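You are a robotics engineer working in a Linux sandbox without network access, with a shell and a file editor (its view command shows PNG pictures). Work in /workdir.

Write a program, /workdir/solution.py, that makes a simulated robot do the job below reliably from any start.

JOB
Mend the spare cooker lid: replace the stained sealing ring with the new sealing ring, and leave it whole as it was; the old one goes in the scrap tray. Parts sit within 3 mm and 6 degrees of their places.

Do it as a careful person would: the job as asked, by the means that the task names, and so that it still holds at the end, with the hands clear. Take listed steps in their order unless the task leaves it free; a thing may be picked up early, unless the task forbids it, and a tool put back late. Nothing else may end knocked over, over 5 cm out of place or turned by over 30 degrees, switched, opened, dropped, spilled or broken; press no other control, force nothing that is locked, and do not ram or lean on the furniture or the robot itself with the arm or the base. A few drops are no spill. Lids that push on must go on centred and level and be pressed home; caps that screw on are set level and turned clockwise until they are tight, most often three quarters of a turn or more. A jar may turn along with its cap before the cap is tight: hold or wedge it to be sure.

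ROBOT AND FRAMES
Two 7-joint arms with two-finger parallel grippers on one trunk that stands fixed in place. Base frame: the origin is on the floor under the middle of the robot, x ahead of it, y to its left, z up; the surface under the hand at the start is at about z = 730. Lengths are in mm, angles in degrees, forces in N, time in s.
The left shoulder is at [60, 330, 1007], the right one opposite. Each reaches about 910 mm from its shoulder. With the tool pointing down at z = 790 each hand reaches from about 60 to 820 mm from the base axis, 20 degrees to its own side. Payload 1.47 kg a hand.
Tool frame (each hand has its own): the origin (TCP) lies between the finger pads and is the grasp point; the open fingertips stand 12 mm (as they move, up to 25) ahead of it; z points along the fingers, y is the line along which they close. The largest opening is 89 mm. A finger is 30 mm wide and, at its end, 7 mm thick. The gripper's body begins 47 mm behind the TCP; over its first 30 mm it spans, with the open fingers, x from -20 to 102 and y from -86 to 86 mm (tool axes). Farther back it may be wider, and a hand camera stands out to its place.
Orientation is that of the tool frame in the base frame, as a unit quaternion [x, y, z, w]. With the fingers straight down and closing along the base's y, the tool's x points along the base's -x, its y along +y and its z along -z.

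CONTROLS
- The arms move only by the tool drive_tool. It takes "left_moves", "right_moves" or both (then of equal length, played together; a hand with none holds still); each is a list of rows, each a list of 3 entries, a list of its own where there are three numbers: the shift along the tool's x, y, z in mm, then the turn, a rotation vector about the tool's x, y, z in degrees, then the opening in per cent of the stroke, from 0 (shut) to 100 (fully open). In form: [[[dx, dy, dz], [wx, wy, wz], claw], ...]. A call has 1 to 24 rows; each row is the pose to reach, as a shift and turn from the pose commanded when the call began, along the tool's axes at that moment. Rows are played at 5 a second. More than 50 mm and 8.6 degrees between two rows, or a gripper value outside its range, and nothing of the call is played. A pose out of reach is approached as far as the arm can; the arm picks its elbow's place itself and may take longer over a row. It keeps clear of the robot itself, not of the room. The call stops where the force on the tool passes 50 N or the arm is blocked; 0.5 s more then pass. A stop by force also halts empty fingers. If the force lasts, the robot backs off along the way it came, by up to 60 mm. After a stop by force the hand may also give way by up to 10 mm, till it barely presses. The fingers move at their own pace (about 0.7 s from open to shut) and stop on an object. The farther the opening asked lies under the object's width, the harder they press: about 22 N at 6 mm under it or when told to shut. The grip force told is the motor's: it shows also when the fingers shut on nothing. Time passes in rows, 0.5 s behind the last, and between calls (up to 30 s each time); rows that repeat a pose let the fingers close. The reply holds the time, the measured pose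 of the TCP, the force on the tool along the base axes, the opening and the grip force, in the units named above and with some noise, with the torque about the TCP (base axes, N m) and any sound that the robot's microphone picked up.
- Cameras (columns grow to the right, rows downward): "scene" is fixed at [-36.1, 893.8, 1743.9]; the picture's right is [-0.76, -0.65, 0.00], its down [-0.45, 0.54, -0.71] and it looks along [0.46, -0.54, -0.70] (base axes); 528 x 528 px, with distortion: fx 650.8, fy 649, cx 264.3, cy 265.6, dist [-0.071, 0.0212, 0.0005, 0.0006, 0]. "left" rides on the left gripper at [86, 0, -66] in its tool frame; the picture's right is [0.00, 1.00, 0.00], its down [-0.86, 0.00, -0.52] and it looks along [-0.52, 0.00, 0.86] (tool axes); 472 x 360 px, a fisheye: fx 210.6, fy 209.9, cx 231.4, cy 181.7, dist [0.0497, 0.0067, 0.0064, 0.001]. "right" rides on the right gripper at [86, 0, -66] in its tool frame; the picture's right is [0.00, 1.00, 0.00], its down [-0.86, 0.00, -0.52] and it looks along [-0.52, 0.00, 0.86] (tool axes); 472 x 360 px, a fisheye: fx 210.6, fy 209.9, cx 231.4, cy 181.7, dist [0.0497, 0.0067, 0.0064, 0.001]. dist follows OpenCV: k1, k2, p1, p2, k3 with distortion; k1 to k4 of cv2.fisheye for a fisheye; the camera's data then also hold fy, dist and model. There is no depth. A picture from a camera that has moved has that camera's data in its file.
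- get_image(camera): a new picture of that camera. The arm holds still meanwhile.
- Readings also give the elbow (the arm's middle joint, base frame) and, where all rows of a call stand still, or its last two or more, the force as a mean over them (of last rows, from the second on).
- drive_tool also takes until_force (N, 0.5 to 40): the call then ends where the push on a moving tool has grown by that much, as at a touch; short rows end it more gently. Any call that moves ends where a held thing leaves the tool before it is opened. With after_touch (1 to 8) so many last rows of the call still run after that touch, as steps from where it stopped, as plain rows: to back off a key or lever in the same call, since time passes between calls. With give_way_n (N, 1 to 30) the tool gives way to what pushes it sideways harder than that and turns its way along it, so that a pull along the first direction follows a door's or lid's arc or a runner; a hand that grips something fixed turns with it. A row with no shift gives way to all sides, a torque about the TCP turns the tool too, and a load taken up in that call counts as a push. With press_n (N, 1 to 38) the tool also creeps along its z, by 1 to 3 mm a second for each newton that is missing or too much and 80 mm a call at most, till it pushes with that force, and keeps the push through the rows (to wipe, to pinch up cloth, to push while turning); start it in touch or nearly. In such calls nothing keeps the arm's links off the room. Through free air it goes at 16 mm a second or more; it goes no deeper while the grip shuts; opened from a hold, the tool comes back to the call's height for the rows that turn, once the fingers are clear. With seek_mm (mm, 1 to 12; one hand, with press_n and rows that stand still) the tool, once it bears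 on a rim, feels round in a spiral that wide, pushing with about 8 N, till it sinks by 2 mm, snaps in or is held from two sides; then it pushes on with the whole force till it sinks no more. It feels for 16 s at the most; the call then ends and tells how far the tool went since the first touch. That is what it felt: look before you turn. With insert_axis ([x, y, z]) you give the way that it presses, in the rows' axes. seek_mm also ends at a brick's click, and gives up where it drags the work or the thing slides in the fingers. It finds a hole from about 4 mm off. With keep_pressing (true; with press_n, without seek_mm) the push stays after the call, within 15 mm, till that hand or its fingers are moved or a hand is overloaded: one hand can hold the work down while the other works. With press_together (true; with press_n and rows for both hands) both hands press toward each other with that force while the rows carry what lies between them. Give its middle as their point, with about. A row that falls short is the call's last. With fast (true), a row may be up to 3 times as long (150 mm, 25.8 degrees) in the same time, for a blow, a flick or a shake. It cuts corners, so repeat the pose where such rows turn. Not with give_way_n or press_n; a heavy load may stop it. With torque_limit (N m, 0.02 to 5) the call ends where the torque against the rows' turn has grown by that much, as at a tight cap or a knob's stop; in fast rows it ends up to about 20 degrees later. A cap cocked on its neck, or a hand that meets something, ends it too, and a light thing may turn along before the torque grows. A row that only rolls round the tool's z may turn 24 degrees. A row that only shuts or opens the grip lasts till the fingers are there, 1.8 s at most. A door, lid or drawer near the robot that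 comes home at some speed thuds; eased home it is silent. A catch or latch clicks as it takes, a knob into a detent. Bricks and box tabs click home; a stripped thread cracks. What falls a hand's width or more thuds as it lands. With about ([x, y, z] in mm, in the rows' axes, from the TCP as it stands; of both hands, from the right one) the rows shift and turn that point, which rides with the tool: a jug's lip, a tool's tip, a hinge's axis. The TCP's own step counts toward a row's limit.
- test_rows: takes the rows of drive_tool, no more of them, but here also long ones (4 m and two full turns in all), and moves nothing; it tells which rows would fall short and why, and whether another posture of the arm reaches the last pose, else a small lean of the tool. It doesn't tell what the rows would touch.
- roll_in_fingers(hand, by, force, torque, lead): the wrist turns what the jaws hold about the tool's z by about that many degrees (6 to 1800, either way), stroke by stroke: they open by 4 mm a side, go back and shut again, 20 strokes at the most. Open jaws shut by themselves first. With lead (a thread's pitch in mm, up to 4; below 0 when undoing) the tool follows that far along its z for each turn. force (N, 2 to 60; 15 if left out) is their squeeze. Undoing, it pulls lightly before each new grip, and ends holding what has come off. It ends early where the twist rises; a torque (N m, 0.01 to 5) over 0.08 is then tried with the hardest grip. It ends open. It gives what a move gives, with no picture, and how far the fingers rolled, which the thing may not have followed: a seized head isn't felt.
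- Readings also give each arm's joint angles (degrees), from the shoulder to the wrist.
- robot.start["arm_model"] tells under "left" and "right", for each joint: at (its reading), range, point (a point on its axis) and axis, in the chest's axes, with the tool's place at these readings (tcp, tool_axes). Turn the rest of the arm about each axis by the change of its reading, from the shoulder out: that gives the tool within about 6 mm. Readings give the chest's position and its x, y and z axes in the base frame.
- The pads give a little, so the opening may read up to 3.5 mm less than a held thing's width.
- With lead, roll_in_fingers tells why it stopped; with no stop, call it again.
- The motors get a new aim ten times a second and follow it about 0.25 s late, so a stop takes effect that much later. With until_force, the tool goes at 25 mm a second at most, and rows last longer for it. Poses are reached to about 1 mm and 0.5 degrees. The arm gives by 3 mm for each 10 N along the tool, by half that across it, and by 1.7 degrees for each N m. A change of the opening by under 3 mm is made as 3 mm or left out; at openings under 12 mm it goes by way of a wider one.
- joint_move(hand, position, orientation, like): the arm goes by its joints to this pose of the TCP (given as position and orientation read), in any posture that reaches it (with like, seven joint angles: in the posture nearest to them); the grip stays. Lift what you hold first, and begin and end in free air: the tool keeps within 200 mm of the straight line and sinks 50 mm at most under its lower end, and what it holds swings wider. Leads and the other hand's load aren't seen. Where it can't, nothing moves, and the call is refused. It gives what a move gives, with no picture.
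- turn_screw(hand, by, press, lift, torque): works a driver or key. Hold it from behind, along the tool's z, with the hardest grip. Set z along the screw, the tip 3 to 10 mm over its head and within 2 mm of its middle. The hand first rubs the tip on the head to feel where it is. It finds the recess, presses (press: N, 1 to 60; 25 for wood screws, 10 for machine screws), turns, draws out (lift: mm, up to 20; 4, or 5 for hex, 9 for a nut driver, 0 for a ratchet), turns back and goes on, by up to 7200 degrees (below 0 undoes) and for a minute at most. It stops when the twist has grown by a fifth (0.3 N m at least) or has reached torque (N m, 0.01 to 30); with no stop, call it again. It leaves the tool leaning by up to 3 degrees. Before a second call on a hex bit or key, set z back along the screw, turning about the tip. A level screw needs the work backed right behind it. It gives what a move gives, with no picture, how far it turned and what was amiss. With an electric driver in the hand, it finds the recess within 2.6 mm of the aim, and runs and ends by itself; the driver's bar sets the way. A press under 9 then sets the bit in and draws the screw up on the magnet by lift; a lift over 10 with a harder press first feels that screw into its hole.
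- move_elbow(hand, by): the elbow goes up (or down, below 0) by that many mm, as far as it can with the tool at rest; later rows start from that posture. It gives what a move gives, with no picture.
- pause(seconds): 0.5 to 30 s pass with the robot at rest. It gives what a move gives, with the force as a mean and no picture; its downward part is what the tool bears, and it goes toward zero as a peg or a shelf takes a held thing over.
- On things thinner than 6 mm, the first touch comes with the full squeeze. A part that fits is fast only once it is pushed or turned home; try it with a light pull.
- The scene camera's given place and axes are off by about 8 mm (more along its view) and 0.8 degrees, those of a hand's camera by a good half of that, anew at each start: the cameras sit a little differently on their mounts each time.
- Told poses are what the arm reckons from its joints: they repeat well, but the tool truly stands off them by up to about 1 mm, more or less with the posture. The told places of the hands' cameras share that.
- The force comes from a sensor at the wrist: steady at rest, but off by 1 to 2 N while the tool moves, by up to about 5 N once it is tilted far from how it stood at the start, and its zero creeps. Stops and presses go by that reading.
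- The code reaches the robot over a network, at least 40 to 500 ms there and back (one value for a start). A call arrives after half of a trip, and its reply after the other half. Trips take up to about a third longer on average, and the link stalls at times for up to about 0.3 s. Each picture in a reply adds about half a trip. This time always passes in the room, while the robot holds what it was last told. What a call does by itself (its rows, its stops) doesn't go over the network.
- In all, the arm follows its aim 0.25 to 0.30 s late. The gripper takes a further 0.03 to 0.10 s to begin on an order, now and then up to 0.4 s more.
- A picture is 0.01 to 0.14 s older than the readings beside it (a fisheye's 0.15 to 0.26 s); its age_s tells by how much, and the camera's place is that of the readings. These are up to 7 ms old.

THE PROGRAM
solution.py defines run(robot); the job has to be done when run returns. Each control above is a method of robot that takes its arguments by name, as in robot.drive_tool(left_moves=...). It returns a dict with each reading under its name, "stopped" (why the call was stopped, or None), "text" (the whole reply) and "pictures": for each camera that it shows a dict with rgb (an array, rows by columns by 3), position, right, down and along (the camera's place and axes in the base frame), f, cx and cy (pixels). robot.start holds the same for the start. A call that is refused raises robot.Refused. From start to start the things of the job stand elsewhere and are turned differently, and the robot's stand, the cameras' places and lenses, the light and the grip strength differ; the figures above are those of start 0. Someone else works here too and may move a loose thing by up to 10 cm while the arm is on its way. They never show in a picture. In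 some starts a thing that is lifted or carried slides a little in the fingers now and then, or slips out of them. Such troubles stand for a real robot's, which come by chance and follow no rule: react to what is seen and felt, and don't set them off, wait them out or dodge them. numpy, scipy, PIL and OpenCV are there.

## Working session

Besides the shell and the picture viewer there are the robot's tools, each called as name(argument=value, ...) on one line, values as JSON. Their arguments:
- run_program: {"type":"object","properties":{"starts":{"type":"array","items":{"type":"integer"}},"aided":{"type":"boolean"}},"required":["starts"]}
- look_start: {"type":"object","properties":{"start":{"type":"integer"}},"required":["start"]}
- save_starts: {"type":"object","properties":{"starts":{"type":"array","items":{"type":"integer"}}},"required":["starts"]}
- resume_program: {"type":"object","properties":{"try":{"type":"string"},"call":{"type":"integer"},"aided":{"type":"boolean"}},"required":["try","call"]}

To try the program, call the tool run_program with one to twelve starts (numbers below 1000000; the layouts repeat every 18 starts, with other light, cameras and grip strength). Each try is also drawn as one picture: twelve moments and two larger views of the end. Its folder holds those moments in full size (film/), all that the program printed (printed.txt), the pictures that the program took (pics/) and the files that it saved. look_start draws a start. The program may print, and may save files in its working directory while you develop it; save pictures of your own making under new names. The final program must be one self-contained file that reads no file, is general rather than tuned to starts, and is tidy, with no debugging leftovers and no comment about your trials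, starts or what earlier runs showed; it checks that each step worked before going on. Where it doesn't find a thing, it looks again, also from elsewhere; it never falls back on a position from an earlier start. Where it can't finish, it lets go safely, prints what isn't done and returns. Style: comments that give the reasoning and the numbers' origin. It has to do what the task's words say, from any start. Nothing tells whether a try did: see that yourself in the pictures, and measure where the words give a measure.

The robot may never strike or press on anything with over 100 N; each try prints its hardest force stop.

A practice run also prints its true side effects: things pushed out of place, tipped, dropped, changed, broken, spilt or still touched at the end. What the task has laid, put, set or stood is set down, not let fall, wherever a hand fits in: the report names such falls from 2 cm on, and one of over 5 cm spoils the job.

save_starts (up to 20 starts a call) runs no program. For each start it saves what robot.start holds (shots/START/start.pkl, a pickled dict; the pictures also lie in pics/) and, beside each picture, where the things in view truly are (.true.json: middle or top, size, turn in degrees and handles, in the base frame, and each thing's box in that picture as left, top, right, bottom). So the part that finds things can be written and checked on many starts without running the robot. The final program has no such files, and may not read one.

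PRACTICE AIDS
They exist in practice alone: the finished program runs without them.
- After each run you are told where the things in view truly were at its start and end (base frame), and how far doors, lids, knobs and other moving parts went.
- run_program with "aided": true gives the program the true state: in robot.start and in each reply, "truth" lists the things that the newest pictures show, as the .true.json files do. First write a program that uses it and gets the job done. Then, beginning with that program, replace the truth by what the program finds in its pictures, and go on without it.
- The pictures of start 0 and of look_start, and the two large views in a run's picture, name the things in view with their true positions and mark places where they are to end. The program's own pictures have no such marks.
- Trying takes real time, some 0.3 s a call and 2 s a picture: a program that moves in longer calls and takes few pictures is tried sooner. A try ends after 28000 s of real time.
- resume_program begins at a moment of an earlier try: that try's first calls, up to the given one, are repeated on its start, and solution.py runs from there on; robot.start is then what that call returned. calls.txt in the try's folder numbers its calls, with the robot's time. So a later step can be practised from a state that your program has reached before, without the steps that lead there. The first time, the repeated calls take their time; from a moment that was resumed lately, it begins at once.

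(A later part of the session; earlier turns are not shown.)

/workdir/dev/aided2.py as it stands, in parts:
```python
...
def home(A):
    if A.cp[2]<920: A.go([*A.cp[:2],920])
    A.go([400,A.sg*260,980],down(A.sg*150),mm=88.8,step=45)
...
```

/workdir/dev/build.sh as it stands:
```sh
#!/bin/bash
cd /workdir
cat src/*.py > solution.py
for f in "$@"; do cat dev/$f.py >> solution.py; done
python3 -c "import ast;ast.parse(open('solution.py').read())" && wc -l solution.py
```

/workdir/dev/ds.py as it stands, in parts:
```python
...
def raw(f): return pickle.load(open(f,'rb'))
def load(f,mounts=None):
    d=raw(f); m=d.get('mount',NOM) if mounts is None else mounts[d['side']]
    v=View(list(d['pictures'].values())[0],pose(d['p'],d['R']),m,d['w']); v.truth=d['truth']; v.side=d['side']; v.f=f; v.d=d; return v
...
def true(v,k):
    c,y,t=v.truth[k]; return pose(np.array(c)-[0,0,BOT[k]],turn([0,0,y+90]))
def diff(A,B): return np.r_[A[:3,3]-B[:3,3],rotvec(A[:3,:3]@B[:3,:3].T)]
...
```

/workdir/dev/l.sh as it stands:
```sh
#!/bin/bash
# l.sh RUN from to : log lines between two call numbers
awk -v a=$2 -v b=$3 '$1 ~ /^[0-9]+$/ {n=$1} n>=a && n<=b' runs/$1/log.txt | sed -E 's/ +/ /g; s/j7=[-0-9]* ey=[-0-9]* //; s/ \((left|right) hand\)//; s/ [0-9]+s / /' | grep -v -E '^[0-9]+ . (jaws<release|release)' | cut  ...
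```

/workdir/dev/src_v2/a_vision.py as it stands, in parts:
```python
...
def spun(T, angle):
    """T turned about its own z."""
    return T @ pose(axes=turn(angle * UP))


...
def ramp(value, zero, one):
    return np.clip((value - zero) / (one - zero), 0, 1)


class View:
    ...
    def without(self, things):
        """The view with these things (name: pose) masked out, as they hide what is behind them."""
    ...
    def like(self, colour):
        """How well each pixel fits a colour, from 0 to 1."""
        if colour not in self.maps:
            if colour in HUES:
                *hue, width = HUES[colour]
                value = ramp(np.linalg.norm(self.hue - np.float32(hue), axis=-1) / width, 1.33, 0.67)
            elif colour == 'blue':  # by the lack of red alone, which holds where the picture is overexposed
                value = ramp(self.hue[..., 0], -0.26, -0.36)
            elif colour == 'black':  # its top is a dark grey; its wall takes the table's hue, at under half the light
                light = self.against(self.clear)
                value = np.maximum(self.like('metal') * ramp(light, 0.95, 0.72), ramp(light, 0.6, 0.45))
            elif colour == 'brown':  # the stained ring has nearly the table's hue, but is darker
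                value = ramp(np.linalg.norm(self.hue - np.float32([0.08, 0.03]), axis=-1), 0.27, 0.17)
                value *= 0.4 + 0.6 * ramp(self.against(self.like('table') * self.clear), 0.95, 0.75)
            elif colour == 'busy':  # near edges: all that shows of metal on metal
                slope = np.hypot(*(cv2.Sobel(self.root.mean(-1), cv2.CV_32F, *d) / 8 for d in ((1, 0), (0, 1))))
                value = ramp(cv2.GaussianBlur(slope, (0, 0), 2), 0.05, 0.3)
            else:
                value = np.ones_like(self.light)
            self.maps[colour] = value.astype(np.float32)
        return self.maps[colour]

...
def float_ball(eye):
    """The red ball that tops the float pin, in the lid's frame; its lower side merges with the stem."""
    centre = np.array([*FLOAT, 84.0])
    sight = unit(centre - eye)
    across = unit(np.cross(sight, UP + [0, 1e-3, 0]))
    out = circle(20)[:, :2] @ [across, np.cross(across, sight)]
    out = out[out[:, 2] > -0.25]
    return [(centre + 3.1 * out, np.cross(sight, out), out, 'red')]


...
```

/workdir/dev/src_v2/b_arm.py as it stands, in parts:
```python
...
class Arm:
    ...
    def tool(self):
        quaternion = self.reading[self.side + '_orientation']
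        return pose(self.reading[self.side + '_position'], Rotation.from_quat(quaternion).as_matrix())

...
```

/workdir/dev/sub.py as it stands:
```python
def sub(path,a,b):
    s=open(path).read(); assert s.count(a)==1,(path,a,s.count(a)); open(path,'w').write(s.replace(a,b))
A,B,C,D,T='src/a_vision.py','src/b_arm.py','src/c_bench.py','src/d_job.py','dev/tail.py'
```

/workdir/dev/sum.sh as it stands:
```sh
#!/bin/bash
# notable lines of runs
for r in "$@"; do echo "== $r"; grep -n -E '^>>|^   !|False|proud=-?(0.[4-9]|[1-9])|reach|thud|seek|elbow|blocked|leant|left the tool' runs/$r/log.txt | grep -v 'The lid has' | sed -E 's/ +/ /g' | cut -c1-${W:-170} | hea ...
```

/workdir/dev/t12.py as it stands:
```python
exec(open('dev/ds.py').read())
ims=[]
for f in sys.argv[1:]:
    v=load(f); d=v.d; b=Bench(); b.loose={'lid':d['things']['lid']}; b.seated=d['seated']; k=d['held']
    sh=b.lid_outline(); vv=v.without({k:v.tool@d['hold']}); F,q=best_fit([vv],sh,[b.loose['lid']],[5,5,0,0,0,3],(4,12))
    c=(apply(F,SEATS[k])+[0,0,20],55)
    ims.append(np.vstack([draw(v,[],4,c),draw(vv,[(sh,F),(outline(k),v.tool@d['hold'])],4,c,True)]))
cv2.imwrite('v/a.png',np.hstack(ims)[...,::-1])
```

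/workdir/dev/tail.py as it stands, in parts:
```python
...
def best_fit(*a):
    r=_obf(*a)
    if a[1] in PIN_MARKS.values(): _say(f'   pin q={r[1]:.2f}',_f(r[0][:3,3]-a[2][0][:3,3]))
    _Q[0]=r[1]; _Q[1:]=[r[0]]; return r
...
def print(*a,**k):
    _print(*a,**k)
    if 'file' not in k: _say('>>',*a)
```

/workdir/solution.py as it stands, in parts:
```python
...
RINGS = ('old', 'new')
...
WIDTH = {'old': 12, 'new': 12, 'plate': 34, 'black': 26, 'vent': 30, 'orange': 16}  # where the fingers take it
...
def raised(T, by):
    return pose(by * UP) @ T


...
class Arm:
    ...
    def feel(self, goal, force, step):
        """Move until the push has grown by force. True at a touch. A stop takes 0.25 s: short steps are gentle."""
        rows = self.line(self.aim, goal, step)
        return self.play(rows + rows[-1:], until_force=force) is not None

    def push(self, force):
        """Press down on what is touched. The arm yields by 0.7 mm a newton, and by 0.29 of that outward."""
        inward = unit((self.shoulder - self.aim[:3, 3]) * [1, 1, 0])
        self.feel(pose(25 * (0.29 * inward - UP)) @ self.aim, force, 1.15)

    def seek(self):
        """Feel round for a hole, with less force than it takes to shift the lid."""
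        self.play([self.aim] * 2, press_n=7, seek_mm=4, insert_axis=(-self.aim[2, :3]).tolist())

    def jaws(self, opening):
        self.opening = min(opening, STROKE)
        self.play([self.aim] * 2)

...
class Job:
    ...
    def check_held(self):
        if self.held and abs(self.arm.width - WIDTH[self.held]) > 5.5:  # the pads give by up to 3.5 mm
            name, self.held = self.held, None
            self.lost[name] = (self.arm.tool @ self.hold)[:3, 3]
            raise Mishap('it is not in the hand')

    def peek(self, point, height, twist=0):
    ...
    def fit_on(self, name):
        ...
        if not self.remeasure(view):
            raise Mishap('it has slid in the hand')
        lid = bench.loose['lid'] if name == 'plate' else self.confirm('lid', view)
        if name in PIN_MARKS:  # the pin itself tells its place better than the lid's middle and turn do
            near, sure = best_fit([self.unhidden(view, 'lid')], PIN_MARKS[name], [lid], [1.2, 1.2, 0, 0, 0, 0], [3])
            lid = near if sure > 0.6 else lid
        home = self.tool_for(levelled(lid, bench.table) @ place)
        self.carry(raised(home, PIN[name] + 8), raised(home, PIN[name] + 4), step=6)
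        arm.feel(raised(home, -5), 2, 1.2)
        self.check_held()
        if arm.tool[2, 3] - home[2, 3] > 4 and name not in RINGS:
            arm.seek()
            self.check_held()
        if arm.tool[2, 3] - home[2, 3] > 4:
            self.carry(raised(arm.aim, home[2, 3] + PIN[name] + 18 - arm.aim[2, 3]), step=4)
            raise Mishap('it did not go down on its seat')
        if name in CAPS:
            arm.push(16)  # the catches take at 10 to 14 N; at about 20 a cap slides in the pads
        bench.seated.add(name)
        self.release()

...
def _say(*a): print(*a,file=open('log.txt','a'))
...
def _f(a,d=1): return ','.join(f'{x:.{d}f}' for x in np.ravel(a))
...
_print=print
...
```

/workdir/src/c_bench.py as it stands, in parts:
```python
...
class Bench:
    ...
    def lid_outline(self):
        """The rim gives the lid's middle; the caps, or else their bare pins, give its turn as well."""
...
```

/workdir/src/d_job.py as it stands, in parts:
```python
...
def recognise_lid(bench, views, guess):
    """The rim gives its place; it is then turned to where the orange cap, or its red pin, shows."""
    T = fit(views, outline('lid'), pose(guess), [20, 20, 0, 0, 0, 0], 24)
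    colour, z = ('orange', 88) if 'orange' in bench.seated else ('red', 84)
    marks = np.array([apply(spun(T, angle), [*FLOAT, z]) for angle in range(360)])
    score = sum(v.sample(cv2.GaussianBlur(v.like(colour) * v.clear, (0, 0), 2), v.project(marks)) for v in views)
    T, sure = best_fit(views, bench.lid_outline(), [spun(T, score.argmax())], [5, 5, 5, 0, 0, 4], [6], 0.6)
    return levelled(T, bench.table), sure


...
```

run_program(starts=[15,5,6,8,3,9], aided=true)

```text
start 15: the program ran to its end; ended at 407 s after 223 calls; force stops 0; side effects: none; picture: runs/020_start15/film.png
truly, at the start (base frame, mm): new sealing ring middle [614.0, 411.0, 738.0], turned 104.0 degrees; liner plate middle [700.0, 90.0, 814.0], turned -90.0 degrees; liner retaining cap middle [700.0, 90.0, 833.0], turned -90.0 degrees; vent shield middle [700.0, 146.0, 817.0], turned -90.0 degrees; float valve cap middle [740.0, 50.0, 815.0], turned -90.0 degrees; stained sealing ring middle [700.0, 90.0, 796.0], turned -90.0 degrees; scrap top [712.0, -200.0, 734.0], turned -80.0 degrees; spare cooker lid middle [700.0, 90.0, 787.0], turned -90.0 degrees; scrap tray middle [712.0, -200.0, 740.0], turned -80.0 degrees
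truly, at the end (base frame, mm): new sealing ring middle [699.0, 90.0, 796.0], turned 103.0 degrees; liner plate middle [699.0, 90.0, 814.0], turned -91.0 degrees; liner retaining cap middle [699.0, 90.0, 833.0], turned -91.0 degrees; vent shield middle [700.0, 146.0, 817.0], turned -89.0 degrees; float valve cap middle [739.0, 49.0, 815.0], turned -89.0 degrees; stained sealing ring middle [714.0, -202.0, 742.0], turned -79.0 degrees; scrap top [712.0, -200.0, 734.0], turned -80.0 degrees
The lid has its new ring and is whole again; the stained ring is in the scrap tray.

start 5: the program ran to its end; ended at 442 s after 214 calls; force stops 0; side effects: none; picture: runs/020_start5/film.png
truly, at the start (base frame, mm): new sealing ring middle [567.0, 293.0, 738.0], turned 20.0 degrees; liner plate middle [550.0, -10.0, 814.0], turned -90.0 degrees; liner retaining cap middle [550.0, -10.0, 833.0], turned -90.0 degrees; vent shield middle [550.0, 46.0, 817.0], turned -90.0 degrees; float valve cap middle [590.0, -50.0, 815.0], turned -90.0 degrees; stained sealing ring middle [550.0, -10.0, 796.0], turned -90.0 degrees; scrap top [633.0, -318.0, 734.0], turned -92.0 degrees; spare cooker lid middle [550.0, -10.0, 787.0], turned -90.0 degrees; scrap tray middle [633.0, -318.0, 740.0], turned -92.0 degrees
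truly, at the end (base frame, mm): new sealing ring middle [550.0, -11.0, 796.0], turned 20.0 degrees; liner plate middle [550.0, -12.0, 814.0], turned -89.0 degrees; liner retaining cap middle [549.0, -11.0, 833.0], turned -90.0 degrees; vent shield middle [549.0, 45.0, 817.0], turned -89.0 degrees; float valve cap middle [590.0, -51.0, 815.0], turned -86.0 degrees; stained sealing ring middle [633.0, -319.0, 742.0], turned -2.0 degrees; scrap top [633.0, -318.0, 734.0], turned -92.0 degrees
The lid has its new ring and is whole again; the stained ring is in the scrap tray.

start 6: the program ran to its end; ended at 439 s after 232 calls; force stops 0; side effects: none; picture: runs/020_start6/film.png
truly, at the start (base frame, mm): new sealing ring middle [569.0, 266.0, 738.0], turned -51.0 degrees; liner plate middle [600.0, -60.0, 814.0], turned -90.0 degrees; liner retaining cap middle [600.0, -60.0, 833.0], turned -90.0 degrees; vent shield middle [600.0, -4.0, 817.0], turned -90.0 degrees; float valve cap middle [640.0, -100.0, 815.0], turned -90.0 degrees; stained sealing ring middle [600.0, -60.0, 796.0], turned -90.0 degrees; scrap top [648.0, -337.0, 734.0], turned -83.0 degrees; scrap tray middle [648.0, -337.0, 740.0], turned -83.0 degrees; spare cooker lid middle [600.0, -60.0, 787.0], turned -90.0 degrees
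truly, at the end (base frame, mm): new sealing ring middle [598.0, -61.0, 796.0], turned -52.0 degrees; liner plate middle [599.0, -62.0, 814.0], turned -90.0 degrees; liner retaining cap middle [599.0, -61.0, 833.0], turned -87.0 degrees; vent shield middle [599.0, -5.0, 817.0], turned -78.0 degrees; float valve cap middle [639.0, -101.0, 815.0], turned -82.0 degrees; stained sealing ring middle [648.0, -336.0, 742.0], turned -84.0 degrees; scrap top [648.0, -337.0, 734.0], turned -83.0 degrees
new ring: it is not in the hand; trying again
The lid has its new ring and is whole again; the stained ring is in the scrap tray.

start 8: the program ran to its end; ended at 410 s after 214 calls; force stops 0; side effects: none; picture: runs/020_start8/film.png
truly, at the start (base frame, mm): new sealing ring middle [555.0, 283.0, 738.0], turned -5.0 degrees; liner plate middle [600.0, -60.0, 814.0], turned -90.0 degrees; liner retaining cap middle [600.0, -60.0, 833.0], turned -90.0 degrees; vent shield middle [600.0, -4.0, 817.0], turned -90.0 degrees; float valve cap middle [640.0, -100.0, 815.0], turned -90.0 degrees; stained sealing ring middle [600.0, -60.0, 796.0], turned -90.0 degrees; scrap top [582.0, -371.0, 734.0], turned -67.0 degrees; spare cooker lid middle [600.0, -60.0, 787.0], turned -90.0 degrees
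truly, at the end (base frame, mm): new sealing ring middle [600.0, -61.0, 796.0], turned -7.0 degrees; liner plate middle [600.0, -61.0, 814.0], turned -91.0 degrees; liner retaining cap middle [600.0, -61.0, 833.0], turned -92.0 degrees; vent shield middle [601.0, -5.0, 817.0], turned -90.0 degrees; float valve cap middle [639.0, -102.0, 815.0], turned -87.0 degrees; stained sealing ring middle [582.0, -372.0, 742.0], turned -65.0 degrees; scrap top [582.0, -371.0, 734.0], turned -67.0 degrees
The lid has its new ring and is whole again; the stained ring is in the scrap tray.

start 3: the program ran to its end; ended at 425 s after 227 calls; force stops 0; side effects: none; picture: runs/020_start3/film.png
truly, at the start (base frame, mm): new sealing ring middle [582.0, 326.0, 738.0], turned 45.0 degrees; liner plate middle [600.0, 40.0, 814.0], turned -90.0 degrees; liner retaining cap middle [600.0, 40.0, 833.0], turned -90.0 degrees; vent shield middle [600.0, 96.0, 817.0], turned -90.0 degrees; float valve cap middle [640.0, 0.0, 815.0], turned -90.0 degrees; stained sealing ring middle [600.0, 40.0, 796.0], turned -90.0 degrees; scrap top [660.0, -247.0, 734.0], turned -88.0 degrees; spare cooker lid middle [600.0, 40.0, 787.0], turned -90.0 degrees
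truly, at the end (base frame, mm): new sealing ring middle [599.0, 38.0, 796.0], turned 45.0 degrees; liner plate middle [600.0, 39.0, 814.0], turned -90.0 degrees; liner retaining cap middle [599.0, 39.0, 833.0], turned -91.0 degrees; vent shield middle [599.0, 95.0, 817.0], turned -95.0 degrees; float valve cap middle [639.0, -1.0, 815.0], turned -91.0 degrees; stained sealing ring middle [660.0, -245.0, 742.0], turned -79.0 degrees; scrap top [660.0, -247.0, 734.0], turned -88.0 degrees
new ring: the new ring is not where it was; trying again
The lid has its new ring and is whole again; the stained ring is in the scrap tray.

start 9: the program ran to its end; ended at 447 s after 209 calls; force stops 0; side effects: none; picture: runs/020_start9/film.png
truly, at the start (base frame, mm): new sealing ring middle [452.0, 265.0, 738.0], turned -103.0 degrees; liner plate middle [550.0, -10.0, 814.0], turned -90.0 degrees; liner retaining cap middle [550.0, -10.0, 833.0], turned -90.0 degrees; vent shield middle [550.0, 46.0, 817.0], turned -90.0 degrees; float valve cap middle [590.0, -50.0, 815.0], turned -90.0 degrees; stained sealing ring middle [550.0, -10.0, 796.0], turned -90.0 degrees; scrap top [488.0, -319.0, 734.0], turned -84.0 degrees; spare cooker lid middle [550.0, -10.0, 787.0], turned -90.0 degrees; scrap tray middle [488.0, -319.0, 740.0], turned -84.0 degrees
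truly, at the end (base frame, mm): new sealing ring middle [548.0, -11.0, 796.0], turned -103.0 degrees; liner plate middle [550.0, -10.0, 814.0], turned -90.0 degrees; liner retaining cap middle [549.0, -11.0, 833.0], turned -90.0 degrees; vent shield middle [549.0, 45.0, 817.0], turned -91.0 degrees; float valve cap middle [589.0, -51.0, 815.0], turned -86.0 degrees; stained sealing ring middle [488.0, -318.0, 742.0], turned -84.0 degrees; scrap top [488.0, -319.0, 734.0], turned -84.0 degrees
The lid has its new ring and is whole again; the stained ring is in the scrap tray.
```

```bash
cd /workdir; N=12 W=130 dev/sum.sh $(cd runs; ls -d 020_*); for r in runs/020_*; do echo $r; grep -E 'mount' $r/log.txt | tail -2; grep -E 'confirm lid' $r/log.txt | sed -E 's/.*q=([0-9.]+).*/\1/' | tr '\n' ' '; echo; grep -E 'hold (old|new)' $r/log.txt;  grep -E 'proud' $r/log.txt | sed -E 's/.*proud=//' | tr '\n' ' '; echo; done
```

```text
== 020_start15
293:211 386s l seek<fit_on p=734.1,51.4,840.8 f=-0.7,0.2,1.2 w=16.0 t=16 j7=7 ey=249 row 2 (left hand): it sank and bears again, o
== 020_start3
164: ! confirm ('new',) the new ring is not where it was q=0.10
165:>> new ring: the new ring is not where it was; trying again
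283: top vent 826.30 proud=0.40
302:215 404s l seek<fit_on p=638.9,-1.6,835.6 f=0.0,0.3,0.5 w=15.7 t=0 j7=4 ey=224 row 2 (left hand): it sank and bears again, or 
== 020_start5
280:202 418s r seek<fit_on p=589.1,-50.2,837.7 f=-0.8,-0.8,1.6 w=15.6 t=0 j7=-38 ey=-271 row 2 (right hand): it sank and bears aga
== 020_start6
164:118 222s l take<fit_on p=586.9,357.2,776.8 f=-0.1,-0.3,0.1 w=0.0 t=0 j7=-10 ey=351 row 4 (left hand): the held thing left the 
165:>> new ring: it is not in the hand; trying again
280:200 377s r seek<fit_on p=599.1,-5.0,836.4 f=0.7,1.4,-0.5 w=29.7 t=0 j7=-3 ey=-243 row 2 (right hand): it sank and bears again,
307:220 418s r seek<fit_on p=638.3,-101.4,837.4 f=1.2,0.5,1.0 w=15.7 t=1 j7=-5 ey=-273 row 2 (right hand): it sank and bears again
== 020_start8
281:202 389s r seek<fit_on p=638.5,-101.5,837.1 f=0.5,-0.3,-0.1 w=15.7 t=0 j7=-4 ey=-271 row 2 (right hand): it sank and bears aga
== 020_start9
275:197 422s r seek<fit_on p=589.9,-51.0,837.8 f=-0.3,0.1,1.3 w=15.6 t=0 j7=-38 ey=-270 row 2 (right hand): it sank and bears agai
runs/020_start15
   mount q=0.80 82.4,-0.7,-61.9 err=0.2,-0.6,0.4 dyaw=0.7 tilt=0.0/0
   mount q=0.89 88.4,-5.3,-67.7 err=0.1,0.1,0.4 dyaw=0.1 tilt=0.0/0
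0.92 0.89 0.86 0.91 0.83 0.86 0.73 0.84 0.86 0.88 0.87 0.91 0.94 0.91 
   hold old True q=0.68 -3.5,-93.2,37.3 err=-2.4,1.4,-0.3 dyaw=-0.1 tilt=0.6/1
   hold new True q=0.69 -0.0,93.4,34.7 err=0.1,-0.3,0.1 dyaw=165.1 tilt=0.5/0
   hold new True q=0.78 0.0,93.7,35.1 err=-0.0,-0.3,-0.2 dyaw=165.7 tilt=0.1/1
-0.08 0.10 0.03 
runs/020_start3
   mount q=0.90 83.5,-2.6,-68.3 err=-0.9,0.5,-0.1 dyaw=0.5 tilt=0.0/0
   mount q=0.91 84.1,3.9,-60.7 err=0.1,0.4,-0.1 dyaw=-0.0 tilt=0.0/0
0.92 0.85 0.95 0.92 0.75 0.90 0.91 0.69 0.85 0.89 0.93 0.91 0.94 0.89 0.93 
   hold old True q=0.59 0.2,93.5,36.0 err=-0.9,0.5,-1.0 dyaw=0.0 tilt=0.4/0
   hold new True q=0.86 1.5,-93.8,35.5 err=0.0,0.4,-0.4 dyaw=-135.1 tilt=0.4/0
   hold new True q=0.77 1.4,-93.8,35.5 err=0.6,0.6,0.1 dyaw=-135.0 tilt=0.1/0
0.10 0.40 0.10 
runs/020_start5
   mount q=0.92 85.7,-2.6,-61.4 err=0.3,0.2,-0.5 dyaw=-0.0 tilt=0.0/0
   mount q=0.91 87.8,-5.0,-71.2 err=-1.2,0.4,-0.5 dyaw=0.4 tilt=0.0/0
0.91 0.88 0.93 0.93 0.92 0.88 0.80 0.89 0.87 0.93 0.93 0.90 0.89 0.92 
   hold old True q=0.72 -0.4,-93.8,35.5 err=-1.2,0.6,-0.1 dyaw=0.0 tilt=0.2/0
   hold new True q=0.78 0.6,-93.9,35.3 err=0.3,0.6,-1.3 dyaw=-109.0 tilt=0.3/0
   hold new True q=0.70 0.8,-93.9,35.5 err=0.8,0.1,-1.2 dyaw=-109.6 tilt=0.3/0
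0.20 -0.30 0.10 
runs/020_start6
   mount q=0.95 89.3,-0.5,-67.0 err=0.6,-0.3,0.1 dyaw=0.0 tilt=0.0/0
   mount q=0.92 95.8,0.9,-66.4 err=-0.0,0.2,0.1 dyaw=0.2 tilt=0.0/0
0.97 0.94 0.90 0.95 0.81 0.92 0.93 0.77 0.91 0.93 0.95 0.98 0.89 0.96 0.95 
   hold old True q=0.64 -0.7,93.5,34.8 err=0.1,0.5,0.2 dyaw=0.6 tilt=0.3/0
   hold new True q=0.69 -0.4,93.9,34.5 err=0.9,-1.1,0.7 dyaw=-38.1 tilt=0.6/0
   hold new True q=0.81 -0.5,93.9,35.1 err=0.7,-1.6,0.5 dyaw=-38.3 tilt=0.6/1
-0.10 -0.10 -0.20 
runs/020_start8
   mount q=0.91 86.1,-0.6,-56.7 err=0.9,0.9,0.2 dyaw=-0.0 tilt=0.0/0
   mount q=0.89 84.9,-2.4,-70.2 err=-0.4,0.5,0.2 dyaw=0.3 tilt=0.0/0
0.93 0.89 0.85 0.92 0.84 0.89 0.80 0.88 0.90 0.88 0.93 0.89 0.90 0.92 
   hold old True q=0.58 -1.3,-93.8,35.3 err=-0.3,0.5,-0.3 dyaw=-0.2 tilt=0.5/0
   hold new True q=0.69 -0.7,93.5,34.7 err=0.0,0.7,-0.4 dyaw=-84.0 tilt=0.6/0
   hold new True q=0.77 -0.8,93.6,35.0 err=0.9,-0.1,-0.1 dyaw=-83.6 tilt=0.0/1
0.00 0.00 -0.20 
runs/020_start9
   mount q=0.93 86.7,-2.8,-69.3 err=0.4,-0.2,0.6 dyaw=0.1 tilt=0.0/0
   mount q=0.87 88.9,-4.2,-67.8 err=0.8,-0.1,0.6 dyaw=0.0 tilt=0.0/0
0.90 0.91 0.90 0.93 0.76 0.91 0.99 0.89 0.89 0.92 0.97 0.93 0.89 0.92 
   hold old True q=0.68 -0.8,93.5,34.9 err=0.6,-0.8,-0.1 dyaw=-0.4 tilt=0.3/0
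   hold new True q=0.81 -0.2,-93.8,34.9 err=0.9,0.8,0.7 dyaw=13.0 tilt=0.2/0
   hold new True q=0.79 -0.1,-93.7,34.8 err=0.4,0.0,0.4 dyaw=13.1 tilt=0.5/0
-0.00 0.10 0.00 
```

```bash
cd /workdir; for r in runs/020_*; do echo $r; grep -B7 -A1 -E 'seek<' $r/log.txt | grep -E 'hold|confirm|pin|seek<|feel<|fit_on' | grep -v -E 'pic|travel'| sed -E 's/ +/ /g; s/row 2.*since the first touch//; s/j7=[-0-9]* ey=[-0-9]* //; s/(new|plate|black|vent):[^ ]* ?//g' | cut -c1-150; done
```

```text
runs/020_start15
 hold orange True q=0.59 -4.0,0.0,32.7 err=-0.3,-0.3,-0.2 dyaw=-1.1 tilt=0.4/0
 confirm lid q=0.94 err=0.0,-0.0,0.4 dyaw=0.4 tilt=0.0/0
 pin q=0.93 0.2,-0.2,0.0
209 382s l fit_on<put_on p=734.7,51.4,853.4 f=-0.4,0.4,-0.2 w=16.0 t=16 orange:740,50,829/-90/1
210 384s l feel<fit_on p=734.5,51.3,848.2 f=-0.5,0.1,0.1 w=16.0 t=16 row 7 (left hand): TOUCH orange:740,49,824/-90/1
211 386s l seek<fit_on p=734.1,51.4,840.8 f=-0.7,0.2,1.2 w=16.0 t=16 : [-0.7, 0.2, -7.0] orange:739,49,817/-89/0
212 391s l feel<push p=733.6,51.3,839.4 f=-0.1,-0.1,0.6 w=16.0 t=17 row 18 (left hand): TOUCH heard: snap orange:739,49,815/-89/0
runs/020_start3
 hold orange True q=0.67 -0.9,-0.0,28.9 err=-1.0,0.6,-0.7 dyaw=-0.3 tilt=0.3/1
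 confirm lid q=0.89 err=-0.1,-0.1,-0.5 dyaw=-0.0 tilt=0.0/0
 pin q=0.95 -0.1,0.1,0.0
213 395s l fit_on<put_on p=639.6,-0.0,850.4 f=-0.1,0.0,-0.3 w=15.7 t=0 orange:639,0,830/-90/1
214 397s l feel<fit_on p=639.7,0.3,843.4 f=-0.2,0.4,-0.3 w=15.7 t=0 row 8 (left hand): TOUCH orange:639,0,823/-90/0
215 404s l seek<fit_on p=638.9,-1.6,835.6 f=0.0,0.3,0.5 w=15.7 t=0 : [-1.1, -1.8, -1.0] heard: snap orange:639,-1,815/-90/0 lid:599,39,787/-90/0
216 408s l feel<push p=638.7,-1.6,835.5 f=0.9,0.2,-0.5 w=15.7 t=1 row 15 (left hand): TOUCH orange:639,-1,815/-91/0
runs/020_start5
 hold orange True q=0.84 -0.7,0.0,29.7 err=-1.2,0.3,-1.0 dyaw=0.1 tilt=0.2/0
 confirm lid q=0.89 err=-1.2,0.6,-0.8 dyaw=3.6 tilt=0.0/0
 pin q=0.79 0.0,0.2,0.0
200 411s r fit_on<put_on p=590.9,-46.9,850.4 f=-0.2,-0.6,0.0 w=15.6 t=0 orange:591,-48,829/-86/0
201 412s r feel<fit_on p=590.9,-47.0,846.9 f=-0.1,-0.5,0.6 w=15.6 t=0 row 6 (right hand): TOUCH orange:592,-48,826/-86/0
202 418s r seek<fit_on p=589.1,-50.2,837.7 f=-0.8,-0.8,1.6 w=15.6 t=0 : [-1.7, -3.1, -9.3] orange:590,-51,817/-86/1
203 421s r feel<push p=589.1,-50.0,836.7 f=-0.1,-0.1,0.3 w=15.6 t=0 row 13 (right hand): TOUCH heard: snap orange:590,-51,815/-86/0
runs/020_start6
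 hold vent True q=0.69 0.2,0.0,29.0 err=0.2,-0.2,-0.2 dyaw=-11.5 tilt=0.2/0
 confirm lid q=0.89 err=-0.3,0.2,0.1 dyaw=-0.4 tilt=0.0/0
 pin q=0.86 0.3,0.2,0.0
198 364s r fit_on<put_on p=598.0,-3.6,853.7 f=0.2,0.4,0.1 w=29.7 t=0 
199 366s r feel<fit_on p=598.1,-3.4,846.1 f=0.3,0.2,0.1 w=29.7 t=0 row 8 (right hand): TOUCH 
200 377s r seek<fit_on p=599.1,-5.0,836.4 f=0.7,1.4,-0.5 w=29.7 t=0 : [0.2, -1.9, -1.3] heard: snap lid:600,-61,787/-89/0
201 381s r feel<push p=599.1,-5.2,834.4 f=0.6,1.9,-0.8 w=29.7 t=1 row 15 (right hand): TOUCH 
 hold orange True q=0.85 -1.1,0.0,29.2 err=0.1,0.0,-0.1 dyaw=-2.4 tilt=0.0/0
 confirm lid q=0.96 err=-0.4,0.2,0.1 dyaw=0.3 tilt=0.0/0
 pin q=1.00 0.1,-0.1,0.0
218 408s r fit_on<put_on p=641.5,-99.4,850.7 f=0.3,0.3,0.6 w=15.7 t=0 orange:641,-100,830/-86/0
219 410s r feel<fit_on p=641.3,-99.4,843.8 f=0.2,0.3,0.4 w=15.7 t=0 row 8 (right hand): TOUCH orange:641,-100,823/-86/0
220 418s r seek<fit_on p=638.3,-101.4,837.4 f=1.2,0.5,1.0 w=15.7 t=1 : [-3.3, -2.0, 0.0] orange:638,-102,817/-84/1 lid:599,-61,787/-90/0
221 422s r feel<push p=638.6,-101.2,834.2 f=4.0,2.7,-1.5 w=15.7 t=2 row 17 (right hand): TOUCH heard: snap orange:639,-101,816/-82/0
runs/020_start8
 hold orange True q=0.50 -0.4,0.0,29.3 err=-0.3,0.2,0.4 dyaw=-1.7 tilt=0.0/0
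 confirm lid q=0.90 err=-0.9,0.7,0.1 dyaw=0.7 tilt=0.0/0
 pin q=0.93 0.1,-0.0,0.0
200 374s r fit_on<put_on p=638.9,-98.3,850.5 f=0.0,-0.2,-0.1 w=15.7 t=0 orange:639,-99,829/-88/0
201 376s r feel<fit_on p=639.1,-98.4,845.1 f=-0.2,-0.2,0.2 w=15.7 t=0 row 6 (right hand): TOUCH orange:639,-99,823/-88/0
202 389s r seek<fit_on p=638.5,-101.5,837.1 f=0.5,-0.3,-0.1 w=15.7 t=0 : [-0.7, -2.9, -1.0] heard: snap orange:639,-102,815/-88/0 lid:600,-61,787/-91/
203 392s r feel<push p=638.6,-101.5,837.0 f=-2.6,-1.8,1.7 w=15.7 t=1 row 13 (right hand): TOUCH orange:639,-102,815/-87/0
runs/020_start9
 hold orange True q=0.68 -1.2,0.0,29.4 err=0.5,-1.1,-0.1 dyaw=-0.0 tilt=0.2/0
 confirm lid q=0.89 err=0.0,-1.0,0.3 dyaw=3.1 tilt=0.0/0
 pin q=0.80 -0.7,0.5,0.0
195 415s r fit_on<put_on p=590.7,-47.1,851.1 f=0.0,0.0,0.2 w=15.6 t=0 orange:590,-47,830/-87/0
196 417s r feel<fit_on p=590.9,-47.0,847.3 f=0.1,0.2,0.6 w=15.6 t=0 row 5 (right hand): TOUCH orange:590,-47,826/-87/0
197 422s r seek<fit_on p=589.9,-51.0,837.8 f=-0.3,0.1,1.3 w=15.6 t=0 : [-1.2, -4.0, -9.3] orange:589,-51,817/-86/0 lid:549,-11,787/-90/0
198 426s r feel<push p=589.5,-50.6,836.7 f=0.1,0.1,0.6 w=15.6 t=0 row 14 (right hand): TOUCH heard: snap orange:589,-51,815/-86/0
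```

```bash
cd /workdir; python3 dev/t12.py $(ls runs/020_start5/*fit_on_put_on.pkl | tail -1) $(ls runs/020_start9/*fit_on_put_on.pkl | tail -1) $(ls runs/020_start8/*fit_on_put_on.pkl | tail -1)  $(ls runs/020_start15/*fit_on_put_on.pkl | tail -1)
```

```text
(no output)
```

View /workdir/v/a.png

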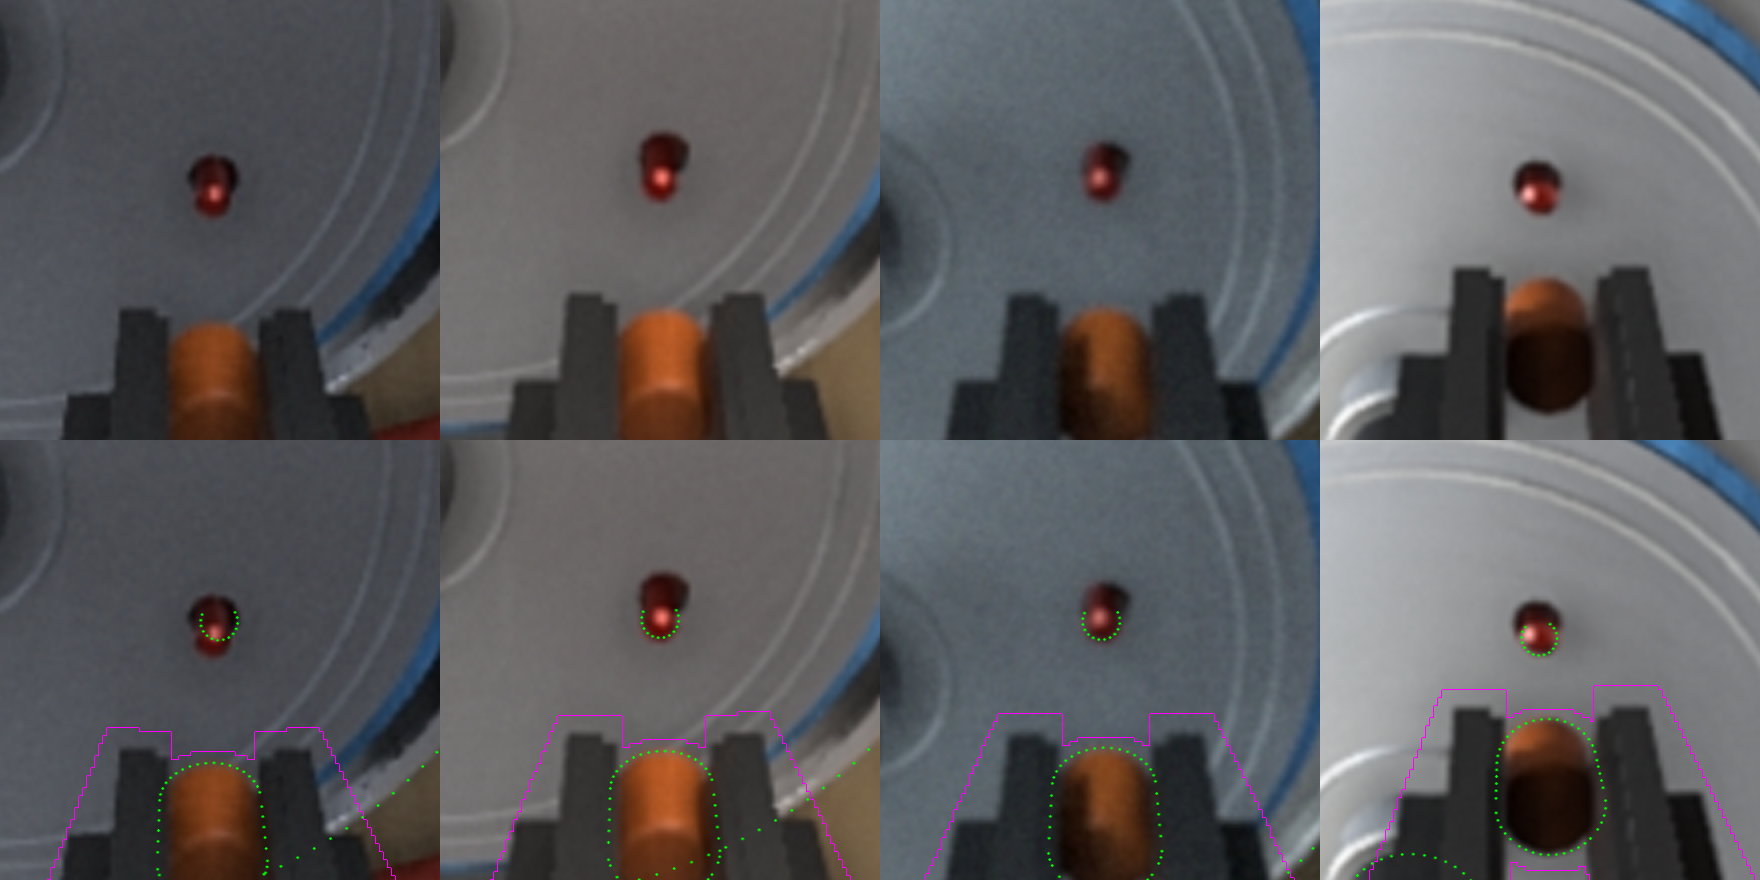

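```bash
cd /workdir; cat > dev/t18.py <<'E'
exec(open('dev/ds.py').read())
E=[]
for f in sorted(glob.glob(sys.argv[1]+'/*.pkl')):
    if not any(s in f for s in ('take_take_off','take_scrap','fit_on_put','inspect')): continue
    d=raw(f)
    if 'orange' in d['seated'] or d['held']=='plate' or 'lid' not in d['things']: continue
    v=load(f); b=Bench(); b.seated=d['seated']; k=d['held']; vv=v.without({k:v.tool@d['hold']} if k else {})
    T0=d['things']['lid']; r=[]
    for a in (-2,0,2):
        F,s=best_fit([vv],b.lid_outline(),[spun(T0,a)],[5,5,1,0,0,3],(4,12)); r.append(diff(F,true(v,'lid'))[5])
    r=np.array(r); E.append(r)
    if np.abs(r).max()>2: print(f[5:],k,r.round(1),sorted(d['seated']))
E=np.array(E); print(len(E),np.sqrt((E**2).mean(0)),np.mean(np.abs(E)>2),E.mean())
E
python3 dev/t18.py 'runs/020_*' | tail -12; python3 - <<'E'
exec(open('dev/sub.py').read())
sub(A,'''            elif colour == 'black':''','''            elif colour == 'ruby':  # the float pin, from its dark side to its highlight
                value = ramp(self.hue[..., 0], 0.05, 0.3)
            elif colour == 'black':''')
sub(A,"np.cross(sight, out), out, 'red')]","np.cross(sight, out), out, 'ruby')]")
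sub(D,"else ('red', 84)","else ('ruby', 84)")
E
python3 dev/t18.py 'runs/020_*' | tail -12
```

```text
020_start15/105_take_scrap.pkl None [-2.1  1.   2.9] ['old']
020_start5/123_fit_on_put_on.pkl new [-0.9  0.7  2.4] []
020_start5/199_fit_on_put_on.pkl orange [3.5 3.6 3.6] ['black', 'new', 'plate', 'vent']
020_start9/194_fit_on_put_on.pkl orange [0.3 3.1 3.2] ['black', 'new', 'plate', 'vent']
74 [0.6  0.66 0.79] 0.036036036036036036 0.09103591446184915
020_start5/123_fit_on_put_on.pkl new [-0.9  0.7  2.4] []
74 [0.42 0.41 0.5 ] 0.0045045045045045045 0.03770048857427893
```

```bash
cd /workdir; for r in $(grep -l 'left the tool' runs/*/log.txt); do echo $r; grep -B3 -A3 'left the tool' $r | sed -E 's/ +/ /g; s/j7=[-0-9]* ey=[-0-9]* //' | cut -c1-200; done; dev/l.sh 019_start7 42 62 150
```

```text
runs/008_start15/log.txt
201 pic orange_grip 
202 [246.9] l p=[406.5, 339.1, 881.1] r=[1.1, -10.1, 9.7] f=[-0.3, 0.3, -0.3] w=13.4 ['hardest press of base, trunk or arm so far: 38 N', 'stops so far: 2'] orange:411,340,861/-96/1
203 pic orange_up orange:411,340,862/-96/1
204 [248.7] l p=[534.0, 226.2, 879.6] r=[1.1, -10.1, 9.8] f=[-0.1, 0.2, 0.0] w=0.0 stopped in row 6 (left hand): the held thing left the tool ['heard: thud', 'hardest press of base, trunk or arm so fa
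205 pic orange_over orange:535,357,738/1/90
206 [249.8] l p=[533.7, 226.1, 919.7] r=[1.0, -10.2, 9.8] f=[-0.3, 0.3, -0.4] w=89.0 ['hardest press of base, trunk or arm so far: 38 N', 'stops so far: 2'] orange:533,357,738/-6/87
207 pic lost 
runs/010_start17/log.txt
156 [208.2] l p=[395.8, -5.9, 773.1] r=[0.3, -0.2, 158.0] f=[0.2, 0.5, 0.7] w=40.0 stopped in row 5 (left hand): TOUCH vent:412,-40,739/-90/0
157 [209.8] l grip p=[396.0, -6.0, 774.2] r=[0.2, -0.2, 158.0] f=[0.4, 0.7, 3.2] w=0.0 black:395,-11,740/-98/0 vent:413,-39,739/-90/0
158 pic black_grip 
159 [211.2] l p=[395.4, -5.7, 809.2] r=[0.2, -0.2, 158.0] f=[-0.2, 0.5, 0.1] w=0.0 stopped in row 3 (left hand): the held thing left the tool black:395,-10,740/-98/0
160 pic black_up 
161 [214.3] l p=[651.5, 95.0, 881.6] r=[0.5, 0.0, 158.0] f=[0.0, 0.4, 0.4] w=0.0 
162 pic black_over 
runs/010_start19/log.txt
82 [109.9] r p=[699.1, -60.2, 843.5] r=[2.7, 0.6, -157.0] f=[0.2, -0.2, -1.1] w=31.5 plate:700,-60,821/-90/0
83 [111.0] r p=[699.1, -60.6, 881.9] r=[2.7, 0.6, -157.0] f=[-0.1, -0.3, -1.2] w=31.5 plate:699,-60,859/-90/0
84 pic plate_up 
85 [113.0] r p=[528.3, -73.2, 882.3] r=[3.2, 0.6, -157.0] f=[-0.1, -0.2, 0.2] w=0.0 stopped in row 7 (right hand): the held thing left the tool plate:514,-77,776/-89/24
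86 pic plate_over plate:511,-77,776/-89/23
87 [114.4] r p=[528.0, -72.8, 942.7] r=[3.0, 0.6, -157.0] f=[0.2, 0.2, 0.6] w=88.8 
88 pic lost 
runs/013_start8/log.txt
41 [307.3] r p=[598.8, -7.8, 832.2] r=[-1.5, -0.3, -158.8] f=[6.2, -7.7, 5.1] w=28.1 
42 [308.6] r p=[598.8, -7.8, 832.2] r=[-1.5, -0.3, -158.8] f=[6.0, -7.8, 5.0] w=28.1 
43 [309.8] r p=[598.8, -7.8, 832.2] r=[-1.5, -0.3, -158.8] f=[6.2, -7.7, 5.1] w=28.1 
44 [311.3] r p=[598.6, -8.2, 832.5] r=[-1.8, -0.6, -158.7] f=[0.7, -1.4, -0.1] w=28.1 stopped in row 1 (right hand): the held thing left the tool plate:598,-58,814/-90/0
45 [312.3] r p=[598.7, -8.3, 832.5] r=[-1.8, -0.6, -158.7] f=[0.3, -0.8, 0.3] w=28.1 stopped in row 2 (right hand): TOUCH 
46 [313.7] r p=[598.6, -8.3, 832.2] r=[-1.0, -0.5, -158.8] f=[1.2, -1.3, 6.0] w=28.1 
47 [315.1] r p=[598.6, -8.3, 832.2] r=[-1.0, -0.5, -158.8] f=[-0.3, -2.4, 9.1] w=28.1 
runs/018_start19/log.txt
117 231s l take<fit_on p=642.5,301.3,776.5 f=-0.4,-0.1,-1.3 w=12.4 t=0 new:689,220,749/-68/0
118 pic take<fit_on<put_on new:689,220,750/-68/0 
 hold new True q=0.70 0.5,93.4,35.7 err=0.7,0.7,-1.1 dyaw=-22.0 tilt=0.6/0
119 233s l travel<fit_on p=642.6,301.0,841.6 f=-0.2,-0.7,-0.5 w=0.0 t=0 row 4 (left hand): the held thing left the tool new:687,221,738/-69/0
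>> new ring: it is not in the hand; trying again
120 236s l travel<peek p=693.3,219.8,964.4 f=-0.3,-0.3,-0.3 w=88.8 t=0 
121 pic peek<search 
runs/020_start6/log.txt
115 217s l take<fit_on p=586.6,357.2,787.4 f=-0.4,0.0,0.3 w=25.5 t=0 
116 219s l feel<take p=586.6,356.9,765.1 f=-0.2,0.1,0.0 w=25.5 t=0 
117 220s l jaws<take p=586.7,356.7,765.1 f=-0.5,-0.1,0.5 w=12.9 t=0 new:569,265,738/-51/0
118 222s l take<fit_on p=586.9,357.2,776.8 f=-0.1,-0.3,0.1 w=0.0 t=0 row 4 (left hand): the held thing left the tool new:569,266,738/-51/0
>> new ring: it is not in the hand; trying again
119 223s l travel<peek p=587.1,357.3,783.0 f=-0.1,-0.2,0.1 w=0.0 t=0 
120 226s l travel<peek p=574.4,265.3,964.2 f=0.1,0.1,0.1 w=88.8 t=0 
42 r travel<set_down p=503.9,135.0,776.6 f=-0.5,0.1,-0.2 w=0.4 t=4 orange:496,137,813/-78/7
>> float valve cap: it is not in the hand; trying again
43 r travel<retire p=504.0,134.9,783.0 f=-0.2,0.1,-0.1 w=0.4 t=4 orange:496,137,820/-78/7
44 r travel<retire p=349.5,-331.3,1215.6 f=0.0,0.1,-0.2 w=88.4 t=0 orange:465,168,738/-64/0
45 r unwind<retire p=349.6,-329.7,1216.9 f=0.0,-0.1,0.0 w=88.4 t=0 J=[0.7, -28.1, -0.4, 101.3, -0.3, 106.8, -14.8]
46 l travel<peek p=508.2,132.5,963.7 f=0.3,-0.2,0.0 w=88.8 t=0 
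47 pic peek<search 
 recognise orange 1 q=0.86 err=0.7,-0.1,0.3 dyaw=-26.0 tilt=0.0/0
48 l travel<peek p=470.7,214.4,803.0 f=0.0,-0.2,0.3 w=88.8 t=0 
49 pic peek<examine<search 
50 l travel<peek p=422.2,185.4,801.9 f=0.2,0.1,0.1 w=88.8 t=0 
51 pic peek<examine<search 
52 l travel<peek p=437.6,130.2,802.6 f=0.2,-0.1,0.0 w=88.8 t=0 
53 pic peek<examine<search 
 recognise orange 3 q=0.89 err=0.0,-0.1,0.3 dyaw=-26.0 tilt=0.0/0
 hollow -0.00
54 l travel<feel_top p=648.3,45.6,865.3 f=0.1,-0.1,0.1 w=0.0 t=0 
55 l feel_top<take_off p=648.4,45.1,857.4 f=0.1,-0.1,0.2 w=0.0 t=0 
56 l feel<feel_top p=649.1,45.0,851.0 f=-0.2,-0.1,0.8 w=0.0 t=0 row 9: TOUCH 
 top vent 826.20 
 plan vent left twist=-13>8 lean=0 open=44 to=470,-110,730
57 l travel<take p=648.6,45.4,862.8 f=0.0,-0.1,0.2 w=0.0 t=0 
58 l travel<take p=648.2,45.0,868.1 f=0.1,-0.2,0.1 w=44.1 t=0 
59 pic take<take_off 
 confirm lid moved=0.6 q=0.89 err=-0.7,-0.7,0.3 dyaw=-0.1 tilt=0.0/0
60 l take<take_off p=649.0,45.4,857.6 f=0.2,-0.2,0.1 w=44.1 t=0 
61 l feel<take p=649.4,45.5,836.4 f=0.1,0.1,0.2 w=44.1 t=0 
62 l jaws<take p=649.6,45.7,836.8 f=0.5,0.5,0.3 w=30.0 t=0 
```

```bash
cd /workdir; dev/l.sh 019_start7 31 44 190; grep -n -i 'side effects\|fell\|drop' runs/019_start7/printed.txt; sed -n 38,46p runs/019_start7/calls.txt | cut -c1-200
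```

```text
31 r feel_top<take_off p=701.4,-44.6,854.6 f=-0.3,0.3,0.2 w=0.0 t=4 
32 r feel<feel_top p=700.7,-44.4,848.9 f=-0.3,0.0,1.0 w=0.0 t=4 row 9: TOUCH 
 top orange 823.31 
 plan orange right twist=-33>-56 lean=4 open=30 to=505,135,730
33 r travel<take p=700.6,-44.8,861.2 f=-0.2,0.0,0.0 w=0.0 t=4 
34 r travel<take p=687.8,-48.5,869.6 f=0.0,0.2,0.0 w=30.0 t=4 
35 pic take<take_off 
 confirm lid moved=1.2 q=0.88 err=-0.2,-0.9,0.3 dyaw=1.0 tilt=0.0/0
36 r take<take_off p=687.6,-49.9,859.7 f=-0.2,-0.1,0.1 w=30.0 t=4 
37 r feel<take p=689.1,-49.9,838.4 f=-0.4,0.1,0.3 w=30.0 t=4 
38 r jaws<take p=689.5,-49.8,837.8 f=-1.0,-0.9,0.5 w=15.5 t=4 
39 r unclick<take p=689.3,-49.6,843.4 f=-0.4,0.0,0.2 w=15.5 t=4 heard: pop orange:690,-50,821/-89/0
40 r take<take_off p=689.5,-49.5,860.1 f=-0.1,0.2,-0.1 w=15.5 t=4 orange:690,-50,838/-89/0
41 r travel<set_down p=503.7,135.3,777.1 f=-0.3,0.4,0.6 w=0.4 t=4 orange:496,137,814/-78/7
42 r travel<set_down p=503.9,135.0,776.6 f=-0.5,0.1,-0.2 w=0.4 t=4 orange:496,137,813/-78/7
>> float valve cap: it is not in the hand; trying again
43 r travel<retire p=504.0,134.9,783.0 f=-0.2,0.1,-0.1 w=0.4 t=4 orange:496,137,820/-78/7
44 r travel<retire p=349.5,-331.3,1215.6 f=0.0,0.1,-0.2 w=88.4 t=0 orange:465,168,738/-64/0
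38 84.7 s drive_tool
39 86.8 s drive_tool
40 88.6 s drive_tool
41 94.4 s drive_tool
42 95.3 s drive_tool
43 96.5 s drive_tool
44 101.2 s drive_tool
45 102.5 s joint_move
46 105.6 s drive_tool
```

```bash
cd /workdir; grep -n "ruby" src/*.py | head; python3 - <<'E'
exec(open('dev/sub.py').read())
sub(D,'''            self.lost[name] = (self.arm.tool @ self.hold)[:3, 3]
''','''            self.lost[name] = (self.arm.tool @ self.hold)[:3, 3]
            self.arm.jaws(WIDTH[name] + 9)  # a cap that was squeezed up behind the pads must not ride along
''')
sub(D,'''        arm.feel(raised(home, -5), 2, 1.2)
        self.check_held()
        if arm.tool[2, 3] - home[2, 3] > 4 and name not in RINGS:
            arm.seek()
            self.check_held()
''','''        arm.feel(raised(home, -5), 2, 1.2)
        # A bore rubs on its pin with a few newtons; what bears more than that stands beside it.
        for attempt in () if name in RINGS else (lambda: arm.push(6), arm.seek):
            if arm.tool[2, 3] - home[2, 3] > 4:
                attempt()
        self.check_held()
''')
E
cat > dev/drop.py <<'E'

# ---- deliberate drops, to try the recovery
import random as _rnd, zlib as _z
_R=[None]; _DONE=set(); _op=Arm.play
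_PARTS=__PARTS__; _P=__P__; _MAX=__MAX__
def _stack():
    f=_sys._getframe(1); n=[]
    while f: n.append(f.f_code.co_name); f=f.f_back
    return n
def _play(s,poses,**o):
    J=_J[0]; st=_stack()
    if _R[0] is None: _R[0]=_rnd.Random(_z.crc32(s.robot.start['pictures']['left']['rgb'].tobytes()))
    if J.held in _PARTS and 'travel' in st and len(poses)>8 and len(_DONE)<_MAX:
        key=(J.held,'put_on' in st)
        if key not in _DONE and key not in _SKIP:
            if _R[0].random()<_P:
                _DONE.add(key); k=int(_R[0].uniform(.05,.85)*len(poses))+1
                _op(s,poses[:k]); s.opening=WIDTH[J.held]+10
                _op(s,[s.aim]); s.opening=0; _op(s,[s.aim]*3)
                _say('>> DROPPED',key,_f(s.tool[:3,3],0)); _print('DROPPED',key)
                return 'the held thing left the tool'
            _SKIP.add(key)
    return _op(s,poses,**o)
_SKIP=set(); Arm.play=_play
E
cat > dev/bd.sh <<'E'
#!/bin/bash
# bd.sh "('a','b')" prob max
cd /workdir; dev/build.sh tail drop; sed -i "s/__PARTS__/$1/; s/__P__/$2/; s/__MAX__/$3/" solution.py
E
chmod +x dev/bd.sh; dev/bd.sh "('orange','vent','black')" 0.5 3
```

```text
src/a_vision.py:244:            elif colour == 'ruby':  # the float pin, from its dark side to its highlight
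src/a_vision.py:380:    return [(centre + 3.1 * out, np.cross(sight, out), out, 'ruby')]
src/d_job.py:15:    colour, z = ('orange', 88) if 'orange' in bench.seated else ('ruby', 84)
1534 solution.py
```

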